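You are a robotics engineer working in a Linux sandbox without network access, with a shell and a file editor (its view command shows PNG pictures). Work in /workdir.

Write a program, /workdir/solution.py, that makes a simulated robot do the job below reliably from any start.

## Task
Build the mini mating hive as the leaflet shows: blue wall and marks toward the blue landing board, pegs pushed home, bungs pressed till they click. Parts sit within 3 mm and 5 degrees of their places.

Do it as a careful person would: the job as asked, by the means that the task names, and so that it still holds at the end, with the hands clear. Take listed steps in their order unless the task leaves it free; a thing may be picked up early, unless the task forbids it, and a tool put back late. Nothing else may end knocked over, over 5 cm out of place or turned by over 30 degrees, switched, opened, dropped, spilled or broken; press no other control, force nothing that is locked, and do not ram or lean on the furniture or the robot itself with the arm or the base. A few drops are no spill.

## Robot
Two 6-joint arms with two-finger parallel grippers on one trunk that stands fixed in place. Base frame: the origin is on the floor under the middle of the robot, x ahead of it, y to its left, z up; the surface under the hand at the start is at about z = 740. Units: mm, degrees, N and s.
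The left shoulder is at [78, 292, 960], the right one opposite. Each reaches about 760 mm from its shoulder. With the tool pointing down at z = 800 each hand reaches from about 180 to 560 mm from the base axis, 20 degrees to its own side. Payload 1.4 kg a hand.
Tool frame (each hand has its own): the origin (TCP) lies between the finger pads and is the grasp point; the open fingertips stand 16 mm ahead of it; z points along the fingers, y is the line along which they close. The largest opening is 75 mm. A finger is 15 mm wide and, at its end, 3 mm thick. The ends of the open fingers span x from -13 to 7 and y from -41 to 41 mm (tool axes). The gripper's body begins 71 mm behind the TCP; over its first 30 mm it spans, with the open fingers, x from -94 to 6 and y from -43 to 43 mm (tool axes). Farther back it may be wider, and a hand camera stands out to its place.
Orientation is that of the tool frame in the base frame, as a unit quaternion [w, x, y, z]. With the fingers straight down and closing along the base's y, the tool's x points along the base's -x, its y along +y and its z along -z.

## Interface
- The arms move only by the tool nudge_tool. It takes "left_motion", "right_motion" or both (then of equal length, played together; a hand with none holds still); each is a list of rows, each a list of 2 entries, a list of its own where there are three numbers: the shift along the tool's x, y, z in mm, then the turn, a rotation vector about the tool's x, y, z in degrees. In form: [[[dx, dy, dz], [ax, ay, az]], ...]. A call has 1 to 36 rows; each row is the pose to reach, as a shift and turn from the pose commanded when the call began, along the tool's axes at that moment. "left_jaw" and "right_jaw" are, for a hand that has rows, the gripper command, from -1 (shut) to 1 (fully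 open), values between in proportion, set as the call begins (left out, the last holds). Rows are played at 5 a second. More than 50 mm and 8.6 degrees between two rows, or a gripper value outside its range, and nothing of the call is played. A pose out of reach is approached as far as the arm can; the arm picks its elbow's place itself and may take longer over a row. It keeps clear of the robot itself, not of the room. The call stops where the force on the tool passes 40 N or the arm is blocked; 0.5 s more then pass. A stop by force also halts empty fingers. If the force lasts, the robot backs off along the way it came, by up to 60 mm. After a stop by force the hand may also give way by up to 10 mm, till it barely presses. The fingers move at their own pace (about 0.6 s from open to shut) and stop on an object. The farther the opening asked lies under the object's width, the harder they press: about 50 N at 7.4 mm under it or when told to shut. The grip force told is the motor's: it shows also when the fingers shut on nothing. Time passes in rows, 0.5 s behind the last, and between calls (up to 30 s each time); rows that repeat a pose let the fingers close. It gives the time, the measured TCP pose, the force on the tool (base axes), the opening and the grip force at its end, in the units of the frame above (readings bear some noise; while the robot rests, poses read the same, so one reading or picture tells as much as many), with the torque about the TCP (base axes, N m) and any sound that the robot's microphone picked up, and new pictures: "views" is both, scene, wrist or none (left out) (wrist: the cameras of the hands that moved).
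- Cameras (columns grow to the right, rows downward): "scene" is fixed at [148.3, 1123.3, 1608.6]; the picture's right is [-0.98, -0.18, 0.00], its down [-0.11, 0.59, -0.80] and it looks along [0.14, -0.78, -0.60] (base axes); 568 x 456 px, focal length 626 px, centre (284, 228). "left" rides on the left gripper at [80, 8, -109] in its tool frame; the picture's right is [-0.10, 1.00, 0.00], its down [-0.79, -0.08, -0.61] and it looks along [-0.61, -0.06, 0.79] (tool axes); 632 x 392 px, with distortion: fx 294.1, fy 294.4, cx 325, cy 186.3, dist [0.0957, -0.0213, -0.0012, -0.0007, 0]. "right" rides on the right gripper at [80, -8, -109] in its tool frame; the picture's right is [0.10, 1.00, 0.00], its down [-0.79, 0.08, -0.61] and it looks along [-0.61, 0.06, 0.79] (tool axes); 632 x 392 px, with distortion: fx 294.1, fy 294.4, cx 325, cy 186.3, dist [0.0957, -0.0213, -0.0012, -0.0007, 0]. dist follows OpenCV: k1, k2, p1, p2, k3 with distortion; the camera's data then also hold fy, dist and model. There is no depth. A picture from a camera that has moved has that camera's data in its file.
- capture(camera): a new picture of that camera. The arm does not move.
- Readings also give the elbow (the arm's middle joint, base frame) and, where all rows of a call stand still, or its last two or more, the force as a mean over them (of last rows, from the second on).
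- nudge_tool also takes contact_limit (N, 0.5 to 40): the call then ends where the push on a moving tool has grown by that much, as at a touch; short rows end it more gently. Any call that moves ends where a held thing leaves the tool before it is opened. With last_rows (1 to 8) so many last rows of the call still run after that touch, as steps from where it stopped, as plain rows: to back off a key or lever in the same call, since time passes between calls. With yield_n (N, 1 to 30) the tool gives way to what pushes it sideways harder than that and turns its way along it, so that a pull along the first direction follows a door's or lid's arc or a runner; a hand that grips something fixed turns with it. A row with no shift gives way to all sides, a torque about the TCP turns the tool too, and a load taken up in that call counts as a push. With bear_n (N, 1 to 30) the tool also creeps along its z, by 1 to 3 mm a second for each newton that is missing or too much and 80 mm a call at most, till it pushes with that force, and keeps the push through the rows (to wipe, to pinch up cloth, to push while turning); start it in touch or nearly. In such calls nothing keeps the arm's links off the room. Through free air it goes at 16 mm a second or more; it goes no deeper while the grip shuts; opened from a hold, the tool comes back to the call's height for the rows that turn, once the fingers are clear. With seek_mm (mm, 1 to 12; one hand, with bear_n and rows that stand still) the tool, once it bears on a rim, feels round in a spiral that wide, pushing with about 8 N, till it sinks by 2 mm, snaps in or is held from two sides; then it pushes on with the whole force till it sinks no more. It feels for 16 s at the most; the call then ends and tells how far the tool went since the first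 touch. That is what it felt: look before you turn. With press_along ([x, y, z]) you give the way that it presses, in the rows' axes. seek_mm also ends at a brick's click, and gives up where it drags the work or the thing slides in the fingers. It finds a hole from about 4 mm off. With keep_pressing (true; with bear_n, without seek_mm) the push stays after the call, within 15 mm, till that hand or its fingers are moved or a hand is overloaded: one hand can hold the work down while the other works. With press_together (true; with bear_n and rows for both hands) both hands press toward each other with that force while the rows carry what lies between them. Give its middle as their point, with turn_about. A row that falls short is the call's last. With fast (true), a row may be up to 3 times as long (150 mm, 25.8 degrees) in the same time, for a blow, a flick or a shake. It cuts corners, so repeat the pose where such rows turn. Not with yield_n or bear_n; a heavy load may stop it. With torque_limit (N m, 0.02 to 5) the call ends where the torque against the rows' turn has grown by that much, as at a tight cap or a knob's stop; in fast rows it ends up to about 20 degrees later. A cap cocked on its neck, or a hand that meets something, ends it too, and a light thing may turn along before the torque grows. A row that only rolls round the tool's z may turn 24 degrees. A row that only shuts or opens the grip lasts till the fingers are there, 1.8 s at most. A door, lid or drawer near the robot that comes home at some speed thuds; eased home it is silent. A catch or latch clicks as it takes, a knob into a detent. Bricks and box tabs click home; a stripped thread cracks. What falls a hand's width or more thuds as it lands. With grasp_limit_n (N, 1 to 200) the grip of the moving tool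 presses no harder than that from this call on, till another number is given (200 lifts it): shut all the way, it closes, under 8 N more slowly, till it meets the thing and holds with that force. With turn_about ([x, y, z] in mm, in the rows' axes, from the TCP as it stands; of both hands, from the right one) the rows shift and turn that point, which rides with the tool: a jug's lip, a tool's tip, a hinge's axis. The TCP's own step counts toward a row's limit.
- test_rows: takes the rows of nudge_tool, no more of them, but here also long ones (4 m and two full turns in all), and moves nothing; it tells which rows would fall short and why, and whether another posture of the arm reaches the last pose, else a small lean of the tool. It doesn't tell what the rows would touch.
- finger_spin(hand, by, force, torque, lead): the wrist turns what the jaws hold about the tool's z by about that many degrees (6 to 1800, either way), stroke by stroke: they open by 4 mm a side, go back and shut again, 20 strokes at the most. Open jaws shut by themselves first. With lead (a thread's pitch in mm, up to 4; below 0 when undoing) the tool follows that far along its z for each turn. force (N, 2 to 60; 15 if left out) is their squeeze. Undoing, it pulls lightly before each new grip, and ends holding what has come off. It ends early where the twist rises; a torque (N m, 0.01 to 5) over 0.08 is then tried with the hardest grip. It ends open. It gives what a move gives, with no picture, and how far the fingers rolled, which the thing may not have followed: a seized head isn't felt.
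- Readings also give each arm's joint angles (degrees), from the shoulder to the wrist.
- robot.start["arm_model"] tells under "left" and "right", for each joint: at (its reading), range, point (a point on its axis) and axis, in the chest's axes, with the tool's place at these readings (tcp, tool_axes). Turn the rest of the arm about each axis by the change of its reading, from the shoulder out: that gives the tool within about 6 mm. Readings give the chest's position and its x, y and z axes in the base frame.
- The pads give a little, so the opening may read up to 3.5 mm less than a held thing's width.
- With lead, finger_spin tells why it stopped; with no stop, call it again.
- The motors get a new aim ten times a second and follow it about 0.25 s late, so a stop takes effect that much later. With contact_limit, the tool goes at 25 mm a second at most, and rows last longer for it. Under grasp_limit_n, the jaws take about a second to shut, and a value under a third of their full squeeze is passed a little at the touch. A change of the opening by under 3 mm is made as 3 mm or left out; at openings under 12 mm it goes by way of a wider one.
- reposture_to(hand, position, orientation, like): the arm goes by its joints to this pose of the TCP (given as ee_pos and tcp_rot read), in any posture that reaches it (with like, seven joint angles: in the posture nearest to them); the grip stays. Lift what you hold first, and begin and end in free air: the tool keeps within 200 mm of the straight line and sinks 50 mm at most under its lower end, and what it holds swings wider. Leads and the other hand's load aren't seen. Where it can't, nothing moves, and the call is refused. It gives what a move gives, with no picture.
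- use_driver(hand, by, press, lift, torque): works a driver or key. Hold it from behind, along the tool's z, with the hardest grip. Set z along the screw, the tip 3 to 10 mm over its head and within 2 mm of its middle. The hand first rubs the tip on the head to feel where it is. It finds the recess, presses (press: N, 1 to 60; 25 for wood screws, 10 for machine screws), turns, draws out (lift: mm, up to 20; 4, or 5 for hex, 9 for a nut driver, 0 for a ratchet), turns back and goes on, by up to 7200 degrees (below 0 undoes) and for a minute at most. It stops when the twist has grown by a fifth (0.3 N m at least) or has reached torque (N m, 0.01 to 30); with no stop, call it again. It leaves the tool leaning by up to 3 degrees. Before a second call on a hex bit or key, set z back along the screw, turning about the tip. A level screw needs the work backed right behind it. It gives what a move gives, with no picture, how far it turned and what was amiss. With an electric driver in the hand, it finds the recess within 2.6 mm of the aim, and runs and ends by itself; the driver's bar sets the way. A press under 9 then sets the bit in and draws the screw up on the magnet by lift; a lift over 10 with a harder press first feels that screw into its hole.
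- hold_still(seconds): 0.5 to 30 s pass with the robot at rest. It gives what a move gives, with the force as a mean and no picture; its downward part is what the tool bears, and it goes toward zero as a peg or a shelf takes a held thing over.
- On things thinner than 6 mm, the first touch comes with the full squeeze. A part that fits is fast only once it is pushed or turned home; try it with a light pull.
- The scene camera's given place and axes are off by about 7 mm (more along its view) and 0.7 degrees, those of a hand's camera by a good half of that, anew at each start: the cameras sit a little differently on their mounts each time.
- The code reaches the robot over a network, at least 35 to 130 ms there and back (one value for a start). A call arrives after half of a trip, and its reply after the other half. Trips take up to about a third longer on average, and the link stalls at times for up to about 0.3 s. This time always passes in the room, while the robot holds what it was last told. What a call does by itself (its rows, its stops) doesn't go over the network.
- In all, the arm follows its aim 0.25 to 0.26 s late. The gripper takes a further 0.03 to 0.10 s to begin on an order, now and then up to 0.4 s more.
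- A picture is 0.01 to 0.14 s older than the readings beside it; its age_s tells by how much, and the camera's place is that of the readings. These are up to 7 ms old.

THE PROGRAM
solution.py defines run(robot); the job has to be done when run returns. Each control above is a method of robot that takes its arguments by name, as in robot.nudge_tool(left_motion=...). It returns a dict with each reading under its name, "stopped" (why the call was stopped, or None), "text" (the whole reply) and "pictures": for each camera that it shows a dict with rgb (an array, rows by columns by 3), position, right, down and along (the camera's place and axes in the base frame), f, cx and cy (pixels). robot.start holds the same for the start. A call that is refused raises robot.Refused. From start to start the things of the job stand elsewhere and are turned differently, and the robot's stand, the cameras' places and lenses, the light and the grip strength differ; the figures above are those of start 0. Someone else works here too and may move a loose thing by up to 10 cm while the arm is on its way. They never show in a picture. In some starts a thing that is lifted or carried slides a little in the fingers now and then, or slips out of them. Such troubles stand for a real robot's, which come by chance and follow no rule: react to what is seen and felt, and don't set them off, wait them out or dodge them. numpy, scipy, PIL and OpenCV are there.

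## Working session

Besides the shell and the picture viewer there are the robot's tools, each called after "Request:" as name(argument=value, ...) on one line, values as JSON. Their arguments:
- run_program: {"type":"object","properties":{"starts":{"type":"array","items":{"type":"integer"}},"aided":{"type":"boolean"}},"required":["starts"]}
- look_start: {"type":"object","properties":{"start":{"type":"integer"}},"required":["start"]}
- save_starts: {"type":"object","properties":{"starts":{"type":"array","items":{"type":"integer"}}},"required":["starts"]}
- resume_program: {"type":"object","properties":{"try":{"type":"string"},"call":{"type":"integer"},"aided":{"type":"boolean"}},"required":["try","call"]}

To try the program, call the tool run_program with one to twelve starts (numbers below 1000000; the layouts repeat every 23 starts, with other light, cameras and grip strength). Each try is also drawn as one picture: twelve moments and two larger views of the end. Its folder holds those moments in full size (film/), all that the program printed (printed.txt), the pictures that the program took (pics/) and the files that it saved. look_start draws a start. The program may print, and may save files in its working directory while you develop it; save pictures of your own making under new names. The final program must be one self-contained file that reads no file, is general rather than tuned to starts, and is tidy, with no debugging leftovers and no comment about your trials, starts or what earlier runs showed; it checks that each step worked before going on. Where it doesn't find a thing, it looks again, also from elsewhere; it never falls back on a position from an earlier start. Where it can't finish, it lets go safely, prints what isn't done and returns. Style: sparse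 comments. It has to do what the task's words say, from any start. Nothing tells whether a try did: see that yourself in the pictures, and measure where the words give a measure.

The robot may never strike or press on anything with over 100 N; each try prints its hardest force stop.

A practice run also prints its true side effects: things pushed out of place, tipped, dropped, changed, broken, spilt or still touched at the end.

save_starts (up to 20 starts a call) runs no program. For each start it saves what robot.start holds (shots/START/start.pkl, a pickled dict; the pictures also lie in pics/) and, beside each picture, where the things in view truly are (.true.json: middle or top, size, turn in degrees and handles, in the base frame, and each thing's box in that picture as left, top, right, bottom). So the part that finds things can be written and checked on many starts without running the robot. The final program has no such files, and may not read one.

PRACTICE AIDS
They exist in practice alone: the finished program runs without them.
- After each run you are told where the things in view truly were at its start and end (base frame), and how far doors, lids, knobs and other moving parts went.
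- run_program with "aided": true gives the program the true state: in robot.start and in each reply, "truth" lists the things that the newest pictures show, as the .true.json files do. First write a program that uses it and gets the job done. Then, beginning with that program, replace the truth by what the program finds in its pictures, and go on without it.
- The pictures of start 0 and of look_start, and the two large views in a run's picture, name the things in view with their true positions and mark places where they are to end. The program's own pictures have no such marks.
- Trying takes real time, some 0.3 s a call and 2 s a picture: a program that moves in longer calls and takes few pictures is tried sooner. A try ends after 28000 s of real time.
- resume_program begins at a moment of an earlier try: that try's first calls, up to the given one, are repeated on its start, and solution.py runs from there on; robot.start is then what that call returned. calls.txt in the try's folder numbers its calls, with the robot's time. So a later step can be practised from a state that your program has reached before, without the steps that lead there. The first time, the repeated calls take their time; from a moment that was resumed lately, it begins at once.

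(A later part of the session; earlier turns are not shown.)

```bash
cd /workdir && cat src/k_fit.py src/j_route.py
```

```text
# ---------------------------------------------------------------- fitting a held part

PRELOAD = 2.2


class Fitting:
    """Leads a held part to a seat on a base. A place is an offset from the seat in the base's axes; a dip lowers the +x and +y sides."""

    def __init__(self, site, hand, base, seat):
        self.site, self.hand, self.part, self.base, self.seat, self.eyes = site, hand, hand.load, base, seat, [hand]
        corners = self.part.shape.vertices
        heights = apply(seat.pose, corners)[:, 2]
        self.foot = corners[heights < heights.min() + 4.5]
        self.middle = (self.foot.min(0) + self.foot.max(0)) / 2

    def goal(self, place=np.zeros(3), dip=(0, 0)):
        pivot = pose(apply(self.seat.pose, self.middle))
        return self.base.T @ pose(place + self.site.host_offset(self.seat)) @ pivot @ pose(R=rot([-dip[1], dip[0], 0])) @ inv(pivot) @ self.seat.pose

    def tool(self, *where):
        return self.goal(*where) @ inv(self.part.local)

    def places(self, points, T=None):
        return (apply(self.part.T if T is None else T, points) - apply(self.goal(), points)) @ self.base.T[:3, :3]

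    def level(self):
        return self.places(self.foot)[:, 2].max()

    def contact(self):
        """The lowest point of the foot, in the tool's frame."""
        return apply(self.part.local, np.average(self.foot, 0, np.exp(-self.foot @ self.part.T[2, :3])))

    def report(self, word):  #dev
        say("   " + word, round(self.level(), 1), self.places(self.middle).round(1), rotvec(self.base.T[:3, :3].T @ self.part.T[:3, :3] @ self.seat.pose[:3, :3].T).round(1), "F", self.hand.reply[self.hand.name + "_wrist_force"], "floor", self.site.floor.T[:2, 3].round(1))  #dev

    def come_down(self, place, dip, points, beyond, in_sight=True):
        """Lines the part up just above a place. Gives the postures in which the shoulder alone takes it there and beyond."""
        hand = self.hand
        place = place - self.places(self.foot, self.goal(dip=dip))[:, 2].min() * UP
        hand.glide(self.tool(place + STANDOFF * UP, dip), free=self.level() > max(self.seat.gates, default=0) + 9 and place[2] >= max(self.seat.gates, default=0))
        for _ in range(3):
            if in_sight and not self.site.check_load(hand, self.eyes):
                raise Mislaid(self.part)
            self.report("line")  #dev
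            before = hand.link
            step = hand.aim(apply(self.part.local, points), apply(self.goal(place, dip), points), self.base.T[:3, :3].T,
                            np.r_[self.seat.slack, 1.5], hand.angles_for(self.tool(place, dip)), beyond)
            if abs(hand.link - before).max() < .15:
                break
        return hand.link + np.outer([.3, .65, 1, 1], step)

    def land(self, place, dip, points):
        self.hand.drive(self.come_down(place, dip, points, 5))
        for _ in range(3):
            self.report("land")  #dev
            if self.places(self.foot)[:, 2].min() < place[2] + .6:
                break
            self.hand.bear(self.contact(), -PRELOAD * UP)

    def sweep(self, way, end, caught=-np.inf):
        """Slides the landed part along a way until it is at the end, is held up or has dropped in."""
        pull, direction = .6, self.base.T[:3, :3] @ way
        for _ in range(8):
            before = self.places(self.middle) @ way
            if before > end or self.level() < caught or pull > 2.2:
                break
            self.hand.bear(self.contact(), pull * direction - PRELOAD * UP, 3 * direction)
            self.report(f"sweep {way[:2]} {pull:.1f}")  #dev
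            pull += .5 * (self.places(self.middle) @ way < before + 1.2)

    def choose_sweeps(self, hover):
        """The dip that the arm can hold, and the ways to sweep: the wrist should lift the part rather than dig it in, and the held side land first."""
        hand, seat, mouth = self.hand, self.seat, max(self.seat.gates, default=0) * UP
        q = hand.angles_for(self.tool(mouth))
        easy = [hand.rises(q, apply(self.part.local, self.middle), way) for way in self.base.T[:3, :2].T] if np.isfinite(q).all() else 1
        options, held_side = np.array(list(itertools.product((1, -1), repeat=2))), (seat.pose @ inv(self.part.local) - seat.pose)[1, 3]
        for dip in np.outer([1, .5, 0], seat.dip):
            tools = np.array([[self.tool(place, signs * dip) for place in (mouth, mouth + 15 * UP, hover)] for signs in options])
            costs = strain(hand.angles_for(tools)).max(1) + (options != easy) @ np.where(seat.shy, .4, .001) - options[:, 1] * held_side * dip[1] / 250
            if costs.min() < np.inf:
                break
        best = options[costs.argmin()]
        return dip, (best, -best if costs[(options == -best).all(1)][0] < np.inf else best)

    def enter(self, gate, dip, choices):
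        """Passes a gate: straight, by landing short of the opening and sliding across it, or by trying places round it."""
        hand, seat = self.hand, self.seat
        points, tilt = self.foot if gate == seat.gates[0] else self.part.shape.vertices, np.array([0, seat.tilt * (gate > 50)])
        snug, spread = any(seat.shy) and gate == seat.gates[-1], np.ptp(self.places(self.foot, self.goal(dip=tilt))[:, 2]) / 2
        deep, spiral = max(gate - 7, -2) - spread, (.6 * n ** .5 * np.array([np.cos(2.4 * n), np.sin(2.4 * n)]) * seat.slack for n in itertools.count())

        def inside():
            return self.level() < gate - seat.bite

        for attempt in range(6):
            shy = np.array(seat.shy) if snug else 2.5 * (np.argsort(np.argsort(seat.slack)) == attempt % 3 - 1)
            signs = choices[attempt // 3]
            if shy.any():
                self.land(np.r_[-signs * shy, gate], signs * dip * snug + tilt, points)
                for axis in np.flatnonzero(shy):
                    self.sweep(signs[axis] * np.eye(3)[axis], 2, gate - 3)
                for push in (1.5, -1.5, -3):
                    hand.glide(self.tool(np.r_[push * signs * (shy > 0), deep], tilt), free=False)
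                    self.report(f"pushed {push}")  #dev
                    if inside():
                        break
            else:
                arc = self.come_down(gate * UP, tilt, points, 1.5)
                hand.drive(np.vstack([arc, hand.line(arc[-1], self.tool(deep * UP, tilt))]))
            self.report(f"ENTER {self.part.name} {gate} try {attempt} {'ok' if inside() else 'no'}")  #dev
            for offset in itertools.islice(spiral, 4):
                if not inside():
                    rise = hand.line(hand.link, self.tool(np.r_[offset, gate + spread + 3], tilt))
                    hand.drive(np.vstack([rise, hand.line(rise[-1], self.tool(np.r_[offset, deep], tilt))]))
                    self.report(f"PECK {self.part.name} {offset.round(1)} {'ok' if inside() else 'no'}")  #dev
            if inside():
                return
            hand.glide(pose(3 * UP) @ hand.T, free=False)
        raise Trouble(f"the {self.part.name} does not go in")

    def follow_wall(self):
        """Sets a slide's lower edge against its wall, which then leads it into the guides."""
        hand, (gate,), outward = self.hand, self.seat.gates, unit(np.multiply(self.seat.hover, [1, 1, 0]))
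        for _ in range(4):
            for _ in range(3):
                hand.glide(self.tool((gate + 8) * UP - 2.5 * outward, 1.5 * outward[:2]), free=False)
                self.site.check_load(hand, self.eyes)
                self.report("wall")  #dev
                place = self.places(self.middle)
                if place @ outward < .3 and abs(place[1]) < 2:
                    break
            hand.glide(self.tool((gate - 12) * UP - 2 * outward, 1.5 * outward[:2]), free=False)
            self.site.check_load(hand, self.eyes)
            inside = self.level() < gate - 4 and self.places(self.middle) @ outward < 3
            self.report(f"ENTER {self.part.name} {'ok' if inside else 'no'}")  #dev
            if inside:
                return
            hand.glide(pose((gate + 8 - self.level()) * UP) @ hand.T, free=False)
        raise Trouble(f"the {self.part.name} does not go in")

    def lower(self, stop):
        hand, point = self.hand, apply(self.part.local, self.middle)
        if self.seat.name == "ladder":
            hand.drive(self.come_down(UP, (0, 0), self.foot, 0, in_sight=False))
            self.report("set down")  #dev
            stop += 2
        for depth in (1.5, 5)[:1 + bool(self.seat.gates)]:
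            if self.level() > stop + 1:
                hand.glide(self.tool((stop - depth) * UP), free=False)
                self.report("lowered")  #dev
        if self.seat.name == "bung":
            hand.click_home(point)
            if not hand.clicked and self.level() > 8:
                raise Trouble("the bung is stuck")
            return
        for force in (4, 8):
            if self.seat.gates and self.level() > stop + 1.5:
                hand.bear(point, -force * UP)
                self.report(f"pressed {force}")  #dev
        if self.seat.gates and self.level() > stop + 3.5:
            raise Trouble(f"the {self.part.name} is stuck")

    def slide_in(self):
        """Lands a peg's tip just before its hole and slides it in as far as it goes easily."""
        inward, (gate,) = -self.seat.way, self.seat.gates
        try:
            for _ in range(4):
                self.land(-(gate + 2) * inward, 2 * inward, self.foot)
                self.sweep(inward, 4 - gate)
                for short in (11, 4):
                    if self.places(self.middle) @ inward > 2 - gate:
                        self.hand.glide(self.tool(-short * inward - UP), free=False)
                        self.report("slid")  #dev
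                self.report(f"ENTER peg {'ok' if self.places(self.middle) @ inward > 4.5 - gate else 'no'}")  #dev
                if self.places(self.middle) @ inward > 4.5 - gate:
                    return
                self.hand.glide(self.tool(-(gate + 3) * inward + .5 * UP), free=False)
        except Trouble:
            self.hand.glide(self.tool(-(gate + 3) * inward + .5 * UP), free=False)
            raise
        raise Trouble("the peg does not go in")

    def run(self, stop=0.):
        site, hand, part, base, seat = self.site, self.hand, self.part, self.base, self.seat
        shift = hover_shift(part.shape, base.T, seat, site.obstacles(part)) @ base.T[:3, :3]
        dip, sweeps = self.choose_sweeps(shift)
        hover = self.goal(shift, sweeps[0] * dip + [0, seat.tilt])
        site.travel(hand, hover @ inv(part.local))
        say("   q", hand.name, hand.link.round())  #dev
        part.shake(2)
        if seat.gates:
            base.shake(2)
            first, halfway, last = (self.goal(height * seat.way, (0, seat.tilt * height / seat.gates[0])) for height in (seat.gates[0] + 3, seat.gates[0] / 2, stop))
            self.eyes = site.post_watcher(hand, part, np.array([first, hover, halfway, last]))
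        site.check_load(hand, self.eyes)
        if not seat.way[2]:
            self.slide_in()
        elif "slide" in seat.name:
            self.follow_wall()
        else:
            for gate in seat.gates:
                self.enter(gate, dip, sweeps)
        if seat.way[2]:
            self.lower(stop)
        left_at = self.goal() if seat.way[2] else part.T
        hand.carry(None)
        part.reset(left_at, [1.2, 1.2, 1 + stop / 4, 1, 1, 1.5], base if seat.gates else None)
        site.release(hand, hand.width)
        base.shake(bool(seat.gates))
        if not site.confirm(part, self.eyes, LIKELY if seat.gates else DOUBTFUL) > 0:
            raise Mislaid(part)

# ---------------------------------------------------------------- choosing how a part gets to its seat

# pose: in the floor's frame; gates: distances from it at which the part can catch; slack: how far it may be off there, along and across the hive;
# hosts: the parts it fits into; shy, dip: how short and how tilted a snug part lands; way: the way out;
# drops: heights from which it slides home; hover: where it waits, if not on its way out; tilt: its dip across the hive while it is high up;
# bite: how far past a gate it counts as in
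Seat = collections.namedtuple("Seat", "name pose gates slack hosts shy dip way drops hover tilt bite",
                              defaults=((), (1.5, 1.5), (), (0, 0), (0, 0), UP, (0,), (), 0, 2.5))
SIDES, ENDS = ("long wall",), ("blue wall", "green wall")
SEATS = [Seat("screen", pose([-24, 0, 10]), [5], (1, 1), shy=(2.5, 2.5), dip=(2.5, 3.5)),
         *[Seat("long wall", pose([0, y, 1]), [14], (1.5, .5), shy=(0, 1.5), dip=(0, 4)) for y in (60, -60)],
         Seat("blue wall", pose([-102.5, 0, 15], rz(-90)), [100, 50], (1.6, 1.3), SIDES),
         Seat("green wall", pose([102.5, 0, 15], rz(90)), [100, 50], (1.6, 1.3), SIDES),
         Seat("partition", pose([54.5, 0, 15], rz(90)), [100, 50], (1.6, 1.3), SIDES),
         Seat("cup", pose([78.5, 0, 10], rz(90)), [128, 105, 5], (1.2, 1.1), shy=(1.6, 2.5), dip=(1.5, 2.5), hover=(0, 0, 150), tilt=-14, bite=3.6),
         Seat("ladder", pose([78.5, 0, 14.2], rz(90)), [126, 95], (.9, 1.2), ("cup",)),
         *[Seat("frame", pose([x, 0, 38.5], rz(90)), [78, 13], (1.3, 1), SIDES) for x in NOTCHES],
         Seat("yellow slide", pose([-107.5, 0, 15], rz(-90)), [50], (.6, 2), ENDS[:1], drops=(0, 14, 28), hover=(-13, 0, 66)),
         Seat("white slide", pose([107.5, 0, 15], rz(90)), [50], (.6, 2), ENDS[1:], drops=(0, 14, 28), hover=(13, 0, 66)),
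         Seat("cover", pose([0, 0, 115]), [23], (1, 1.5), ENDS, (1.8, 0), (-.6, 0)),
         Seat("lid", pose([0, 0, 118]), [20], (1, 1), ENDS, (1.8, 0), (-.6, 0)),
         *[Seat("peg", pose([105 * s, 0, 123], rz(90 + 90 * s)), [23.5], (1, 1.2), (end,), way=np.array([s, 0, 0])) for s, end in zip((-1, 1), ENDS)],
         *[Seat("bung", pose([x, y, 138]), [12], (1.1, 1.1), ("cover",), bite=.8) for x, y in COLLARS]]
SQUARE = (0, 0)
SKEWS = [SQUARE] + [(lean * s, turn * s) for lean, turn in ((8, 0), (14, 0), (0, 15), (20, 0), (26, 0), (0, 30), (32, 0)) for s in (1, -1)]
Grasp = collections.namedtuple("Grasp", "pose width skew", defaults=(SQUARE,))
Move = collections.namedtuple("Move", "cost grasp kind details", defaults=(np.inf, None, None, None))
DETOUR = 6.


def cheapest(moves):
    return min([Move(), *moves], key=lambda move: move.cost)


def draw(costs, count, replace=False):
    """Indices of cheap entries, with some dearer ones among them."""
    if replace:
        chance = np.exp(costs.min() - costs)
        return rng.choice(len(costs), count, p=chance / chance.sum())
    return np.argsort(costs + rng.uniform(0, 2, len(costs)))[:min(count, np.isfinite(costs).sum())]


def way_out(shape, T, way, obstacles):
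    """The shift that takes a part at this pose clear of its surroundings."""
    shifts = np.arange(20, 160, 5.)[:, None] * way + 15 * UP * (1 - way[2])
    return shifts[np.argmax(clearance(placed(np.array([pose(shift) @ T for shift in shifts]), shape.blocks), obstacles, 12) > 11)]


def hover_shift(shape, base, seat, obstacles):
    return base[:3, :3] @ seat.hover if seat.hover else way_out(shape, base @ seat.pose, base[:3, :3] @ seat.way, obstacles)


@functools.lru_cache(None)
def meeting_poses(hand):
    Ts = np.tile(np.eye(4), (6000, 1, 1))
    Ts[:, :3, 3] = rng.uniform([270, -200, 880], [460, 200, 1010], (len(Ts), 3))
    Ts[:, :3, :3] = Rotation.from_euler("ZYZ", rng.uniform([-130, 80, -180], [130, 180, 180], (len(Ts), 3)), degrees=True).as_matrix()
    return Ts[strain(hand.angles_for(Ts)) < 1.5]


class Planner:
    """Weighs three moves for a held part: to its seat, to the other hand, or down on the table for a new grasp."""

    def __init__(self, site, part, seat, unfilled):
        self.site, self.part, self.shape, floor = site, part, part.shape, site.floor.T
        self.poses, self.widths, self.costs, _ = grasps_of(part.shape)
        for tried in site.tried[part]:
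            unlike = ((inv(tried) @ part.shape.turns[:, None] @ self.poses - np.eye(4)) / [.5, .5, .5, 12]) ** 2
            self.costs = self.costs + 2.5 * np.exp(-unlike.sum((2, 3)).min(0))
        planned = [placed(floor @ s.pose, site.named(s.name)[0].shape.blocks) for s in unfilled]
        self.obstacles = site.obstacles(part)
        self.at_seat = joined([self.obstacles] + planned[:[s is seat for s in unfilled].index(True)])
        self.at_end = joined([self.obstacles] + planned)
        self.endings = list(itertools.product(seat.drops, part.shape.turns))
        self.goals = np.array([floor @ pose(seat.way * drop) @ seat.pose @ turn for drop, turn in self.endings])
        home, tilt = floor @ seat.pose, floor[:3, :3] @ [-seat.tilt, 0, 0]
        self.out = way_between(home, pose(home[:3, 3] + hover_shift(part.shape, floor, seat, self.at_seat), rot(tilt) @ home[:3, :3]))
        self.seating = {hand: self.costs + self.seat_costs(hand, self.poses, self.widths)[0] for hand in site.hands}

    def seat_costs(self, hand, poses, widths, leeway=0):
        costs, endings = hold_costs(hand, self.goals, poses, widths, self.out, self.at_seat, [[drop / 14] for drop, _ in self.endings], leeway)
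        slanting_press = (self.part.name in ("bung", "cup")) * (1 + poses[:, 2, 2])
        return costs + 6 * slanting_press, endings

    def pick_costs(self, hand, T, obstacles, skew=SQUARE, chosen=slice(None), leeway=0):
        Ts, poses = T @ self.shape.turns, self.poses[chosen]
        costs, turns = hold_costs(hand, Ts, poses @ skewing(skew), skewed_width(self.widths[chosen], skew),
                                  lifting(way_out(self.shape, T, UP, obstacles)[2]), obstacles, skew_costs(self.shape, skew)[chosen], leeway)
        if any(skew) and self.part.parent in self.site.bases[1:]:
            rack_turn = (Ts[turns] @ poses)[:, 2, :3] @ [skew[0], 0, skew[1]]
            costs += DETOUR / 2 + .8 * abs(rack_turn)
        if skew[1]:
            k = np.flatnonzero(np.isfinite(costs))
            twisted = pose(4 * UP) @ Ts[turns[k]] @ poses[k] @ skewing(skew) @ inv(poses[k])
            costs[k[clearance(placed(twisted, self.shape.blocks), obstacles) < -1]] = np.inf
        return costs, turns

    def first_move(self, aside=False, leeway=0):
        """The hand and the move that begins with the best grasp on the lying part."""
        best = Move()
        for skew in SKEWS:
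            if best.cost < norm(skew) / 5 + 5:
                break
            options = [(hand, *self.pick_costs(hand, self.part.T, self.obstacles, skew, leeway=leeway)) for hand in self.site.hands]
            for kind in ("seat", "tip")[aside:]:
                for hand, costs, turns in options:
                    total = costs + (self.seating[hand] if kind == "seat" else self.costs + 6 * DETOUR)
                    move = Move(total.min(), total.argmin(), kind)
                    if kind == "tip" and best.cost > (costs + self.costs).min() + DETOUR + 2:
                        move = cheapest([move, self.detour(hand, self.poses, self.widths, costs + self.costs, aside)])
                    if move.cost < best.cost:
                        k = move.grasp
                        best = move._replace(grasp=Grasp(self.shape.turns[turns[k]] @ self.poses[k], self.widths[k], skew), details=hand)
        return best if best.kind or leeway else self.first_move(aside, 2)

    def next_move(self, hand, aside=False):
        """What a hand does best with the part as it now holds it."""
        poses, widths = inv(self.part.local)[None], np.array([hand.width])
        (cost,), (ending,) = self.seat_costs(hand, poses, widths, 1.5)
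        direct = Move(np.inf if aside else cost, 0, "seat", self.endings[ending])
        best = direct if direct.cost < DETOUR + 2 else cheapest([direct, self.detour(hand, poses, widths, np.zeros(1), aside)])
        return best if best.cost < (4.4 if self.shape.radius < 30 else 5.5) * DETOUR else self.tipping(hand) or best

    def detour(self, hand, poses, widths, spent, aside):
        """Failing a promising move, the other hand takes the part anyhow."""
        taker = self.site.other(hand)
        best = cheapest([self.laying(hand, poses, widths, spent), Move() if aside else self.passing(hand, poses, widths, spent, self.seating[taker])])
        anyhow = self.roundabout(taker) + aside * 1.5 * DETOUR
        return best if best.cost < spent.min() + anyhow.min() + DETOUR else cheapest([best, self.passing(hand, poses, widths, spent, anyhow)])

    def roundabout(self, hand):
        """For each grasp a guess at what it costs to seat the part by way of the other hand."""
        taker = self.site.other(hand)
        needed = self.poses[np.argsort(self.seating[taker])[:12], :3, 3]
        in_the_way = np.exp(-(cdist(self.poses[:, :3, 3], needed) / 35) ** 2).mean(1)
        return self.costs + min(self.seating[taker].min(), DETOUR + 2) + 1.5 * DETOUR + 5 * in_the_way + len(self.site.tried[self.part]) / 2

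    def passing(self, giver, poses, widths, spent, onward):
        """spent and onward are the costs of the giver's grasps and of the taker's."""
        taker = self.site.other(giver)
        if not np.isfinite(spent.min() + onward.min()):
            return Move()
        i, j, k = np.unique([draw(spent / 2, 2500, True), draw(onward / 2, 2500, True), rng.integers(len(self.shape.turns), size=2500)], axis=1)
        between, room, least = inv(poses[i]) @ self.shape.turns[k] @ self.poses[j], np.full(len(i), 8.), 2 if giver.load else 3
        room[between[:, 2, 2] > .95 - .5 * (norm(between[:, :3, 3], axis=1) < 70)] = 0
        for width in np.unique(widths[i]):
            for giver_back, taker_back in ((0, 0), (0, 20), (20, 0), (0, HOVER), (HOVER, 0)):
                alive = np.flatnonzero((room > least) & (widths[i] == width))
                room[alive] = np.minimum(room[alive], clearance(hand_boxes(between[alive] @ backed(taker_back), self.widths[j[alive]] + FINGER_PLAY),
                                                                hand_boxes(backed(giver_back), width + FINGER_PLAY), 20) - 5 * (giver_back + taker_back > 20))
        pair_costs = np.where(room > least, spent[i] + onward[j] + 8 / np.maximum(room, 1) - 1, np.inf)
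        pairs, Ts = draw(pair_costs, 50), meeting_poses(giver)
        over_hive = np.maximum(1.5 - norm(Ts[:, :2, 3] - self.site.floor.T[:2, 3], axis=1) / 150, 0)
        costs = strain(giver.angles_for(Ts)) + strain(giver.angles_for(Ts @ backed(HOVER))) / 3 + (Ts[:, 2, 3] - 880) / 150 + over_hive
        costs = costs + pair_costs[pairs, None] + reach_costs(taker, (Ts[:, None] @ between[pairs]), self.widths[j[pairs]], lifting(0)).T
        for n, m in zip(*np.unravel_index(draw(costs.ravel() * 4, 60), costs.shape)):
            p, T = pairs[n], Ts[m]
            giving = arm_boxes(giver, giver.angles_for(np.array([T, T @ backed(HOVER)])), widths[i[p]] + FINGER_PLAY)
            taking = arm_boxes(taker, taker.angles_for(np.array([T @ between[p] @ backed(d) for d in (0, HOVER)])), self.widths[j[p]] + FINGER_PLAY)
            load = placed((T @ inv(poses[i[p]]))[None], self.shape.blocks)
            links_only = [(boxes[0][0, -3:], boxes[1][0, -3:]) for boxes in (giving, taking)]
            if min(clearance(boxes, self.obstacles).min() for boxes in (giving, taking, load)) > 22 and min(
                    clearance(taking, links_only[0]).min(), clearance(giving, links_only[1]).min(), clearance(load, joined(links_only))[0]) > 12:
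                return Move(costs[n, m] + DETOUR - 1, i[p], "pass", (T, Grasp(self.shape.turns[k[p]] @ self.poses[j[p]], self.widths[j[p]])))
        return Move()

    def free_spots(self):
        """Places on the table with room for the part, each with a cost."""
        radius, outline = self.shape.radius, self.site.outline.astype(np.float32)
        spots = np.array([pose([x, y, 0]) for x in range(220, 621, 20) for y in range(-600, 601, 20)
                          if cv2.pointPolygonTest(outline, (x, y), True) > min(radius, 80) + 15])
        free = clearance(placed(spots, extent(0, 0, 0, 0, 880, TABLE_Z + 2)[None]), [part[self.at_end[0][:, 2, 3] > TABLE_Z - 20] for part in self.at_end], 150)
        merit, chosen = np.minimum(free - radius, 75) - norm(abs(spots[:, :2, 3]) - [330, 150], axis=1) / 8, []
        for k in np.argsort(-merit):
            if free[k] > min(radius, 20) + 12 and len(chosen) < 7 and all(norm(spots[k] - spots[c]) > 90 for c in chosen):
                chosen.append(k)
        return [(spots[k], (merit.max() - merit[k]) / 60) for k in chosen]

    def tipping(self, hand):
        """The part is set on the table as low as it can be held, and may tip over there."""
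        moves, shape, local = [], self.shape, self.part.local
        for (spot, cost), yaw, pitch, roll in itertools.product(self.free_spots, range(-120, 121, 40), (0, 25, 50, 75), (-90, -45, 0, 45, 90)):
            T = pose(R=facing(yaw, pitch, roll)) @ local
            middle = apply(T, shape.weight_centre)
            height = middle[2] - apply(T, shape.vertices)[:, 2].min()
            T = spot @ pose((TABLE_Z + height) * UP - middle) @ T
            moves.append(Move(cost + height / 10, 0, "lay", T))
        tools, widths = np.reshape([move.details for move in moves], (-1, 4, 4)) @ inv(local), np.full(len(moves), hand.width)
        costs = reach_costs(hand, tools, widths, lifting(25))
        moves = [move._replace(cost=move.cost + cost) for move, cost in zip(moves, costs)]
        for move in sorted(moves, key=lambda move: move.cost)[:min(60, np.isfinite(costs).sum())]:
            roomy = clearance(placed((pose(10 * UP) @ move.details)[None], shape.blocks), self.obstacles)[0] > 5
            if roomy and crowding(hand, (move.details @ inv(local))[None], widths[:1], lifting(25), self.obstacles)[0] < np.inf:
                return move
        return None

    def layings(self):
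        """Poses on free parts of the table, and an estimate of the cost of going on from each."""
        shape = self.shape
        entries = [(spot @ pose(R=rz(yaw)) @ rest, 15 / tip + cost)
                   for spot, cost in self.free_spots for rest, tip in shape.rests if tip > 13 for yaw in np.arange(0, 360, 30) + rng.uniform(0, 30)]
        Ts, costs = np.reshape([T for T, _ in entries], (-1, 4, 4)), np.array([cost for _, cost in entries])
        roomy = clearance(placed(pose(10 * UP) @ Ts, shape.blocks), self.at_end) > 8
        Ts, costs, onward = Ts[roomy], costs[roomy], np.full(roomy.sum(), 3 * DETOUR)
        for hand, turn in itertools.product(self.site.hands, shape.turns[::max(len(shape.turns) // 2, 1)]):
            k = draw(self.seating[hand], 70)
            onward = np.minimum(onward, (reach_costs(hand, (Ts @ turn)[:, None] @ self.poses[k], self.widths[k], lifting(25)) + self.seating[hand][k]).min(1, initial=np.inf))
        return Ts, costs, onward

    def laying(self, hand, poses, widths, spent):
        (Ts, costs, onward), chosen, moves = self.layings, draw(spent, 50), []
        if not len(chosen) or not len(Ts):
            return Move()
        table = reach_costs(hand, Ts[:, None] @ poses[chosen], widths[chosen], lifting(25)) + spent[chosen] + costs[:, None]
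        n, k = np.unravel_index(draw(3 * (table + onward[:, None]).ravel(), 400), table.shape)
        here = table[n, k]
        k = chosen[k]
        here += crowding(hand, Ts[n] @ poses[k], widths[k], lifting(25), self.obstacles)
        order = draw(3 * (here + onward[n]), 400)
        for m in order[np.sort(np.unique(n[order], return_index=True)[1])][:10]:
            if here[m] + onward[n[m]] + DETOUR + .5 < cheapest(moves).cost:
                moves.append(Move(here[m] + self.cost_from(Ts[n[m]]) + DETOUR, k[m], "lay", Ts[n[m]]))
        return cheapest(moves)

    def cost_from(self, T):
        """The cost of going on with a part that lies at this pose: straight to its seat, or with any grasp and another detour."""
        best = 4.5 * DETOUR
        for direct, hand in itertools.product((True, False), self.site.hands):
            onward = self.seating[hand] if direct else self.roundabout(hand) + 1
            some = draw(onward, 150 if direct else 400)
            if onward.min() < best:
                best = min(best, (self.pick_costs(hand, T, self.at_end, SQUARE, some)[0] + onward[some]).min(initial=np.inf))
        return best
```

```bash
cd /workdir && (timeout 300 python3 dry.py 15 | tail -5) & (cd /workdir && timeout 300 python3 dry.py 20 | tail -5); wait
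```

```text
20 cpu44 t1046 pics260 ASIDE peg:R16>lay ASIDE bun:L9>lay ASIDE bun:R10>lay scr:L4/8,0 lon:L1x2 blu:L1 gre:L1 par:L1 cup:R8/14,0 lad:R2 fra:L3 fra:L2 fra:R2x2 yel:R18/0,-15>pass whi:L13>pass cov:R3 lid:L1 peg:L6/-8,0 peg:R2 bun:L2 bun:L1
15 cpu47 t1142 pics290 ASIDE whi:R21>lay scr:L1 lon:L20/-20,0>pass lon:L11/-26,0 blu:L1 gre:L11/-8,0 par:L12/14,0 cup:R11>lay cup:L3 lad:R3 fra:R9>pass fra:R12>pass fra:R15/8,0 fra:R17/14,0>pass yel:R9>pass whi:L8>pass cov:R9>pass lid:L1 peg:L2 peg:R2 bun:L1 bun:L3
```

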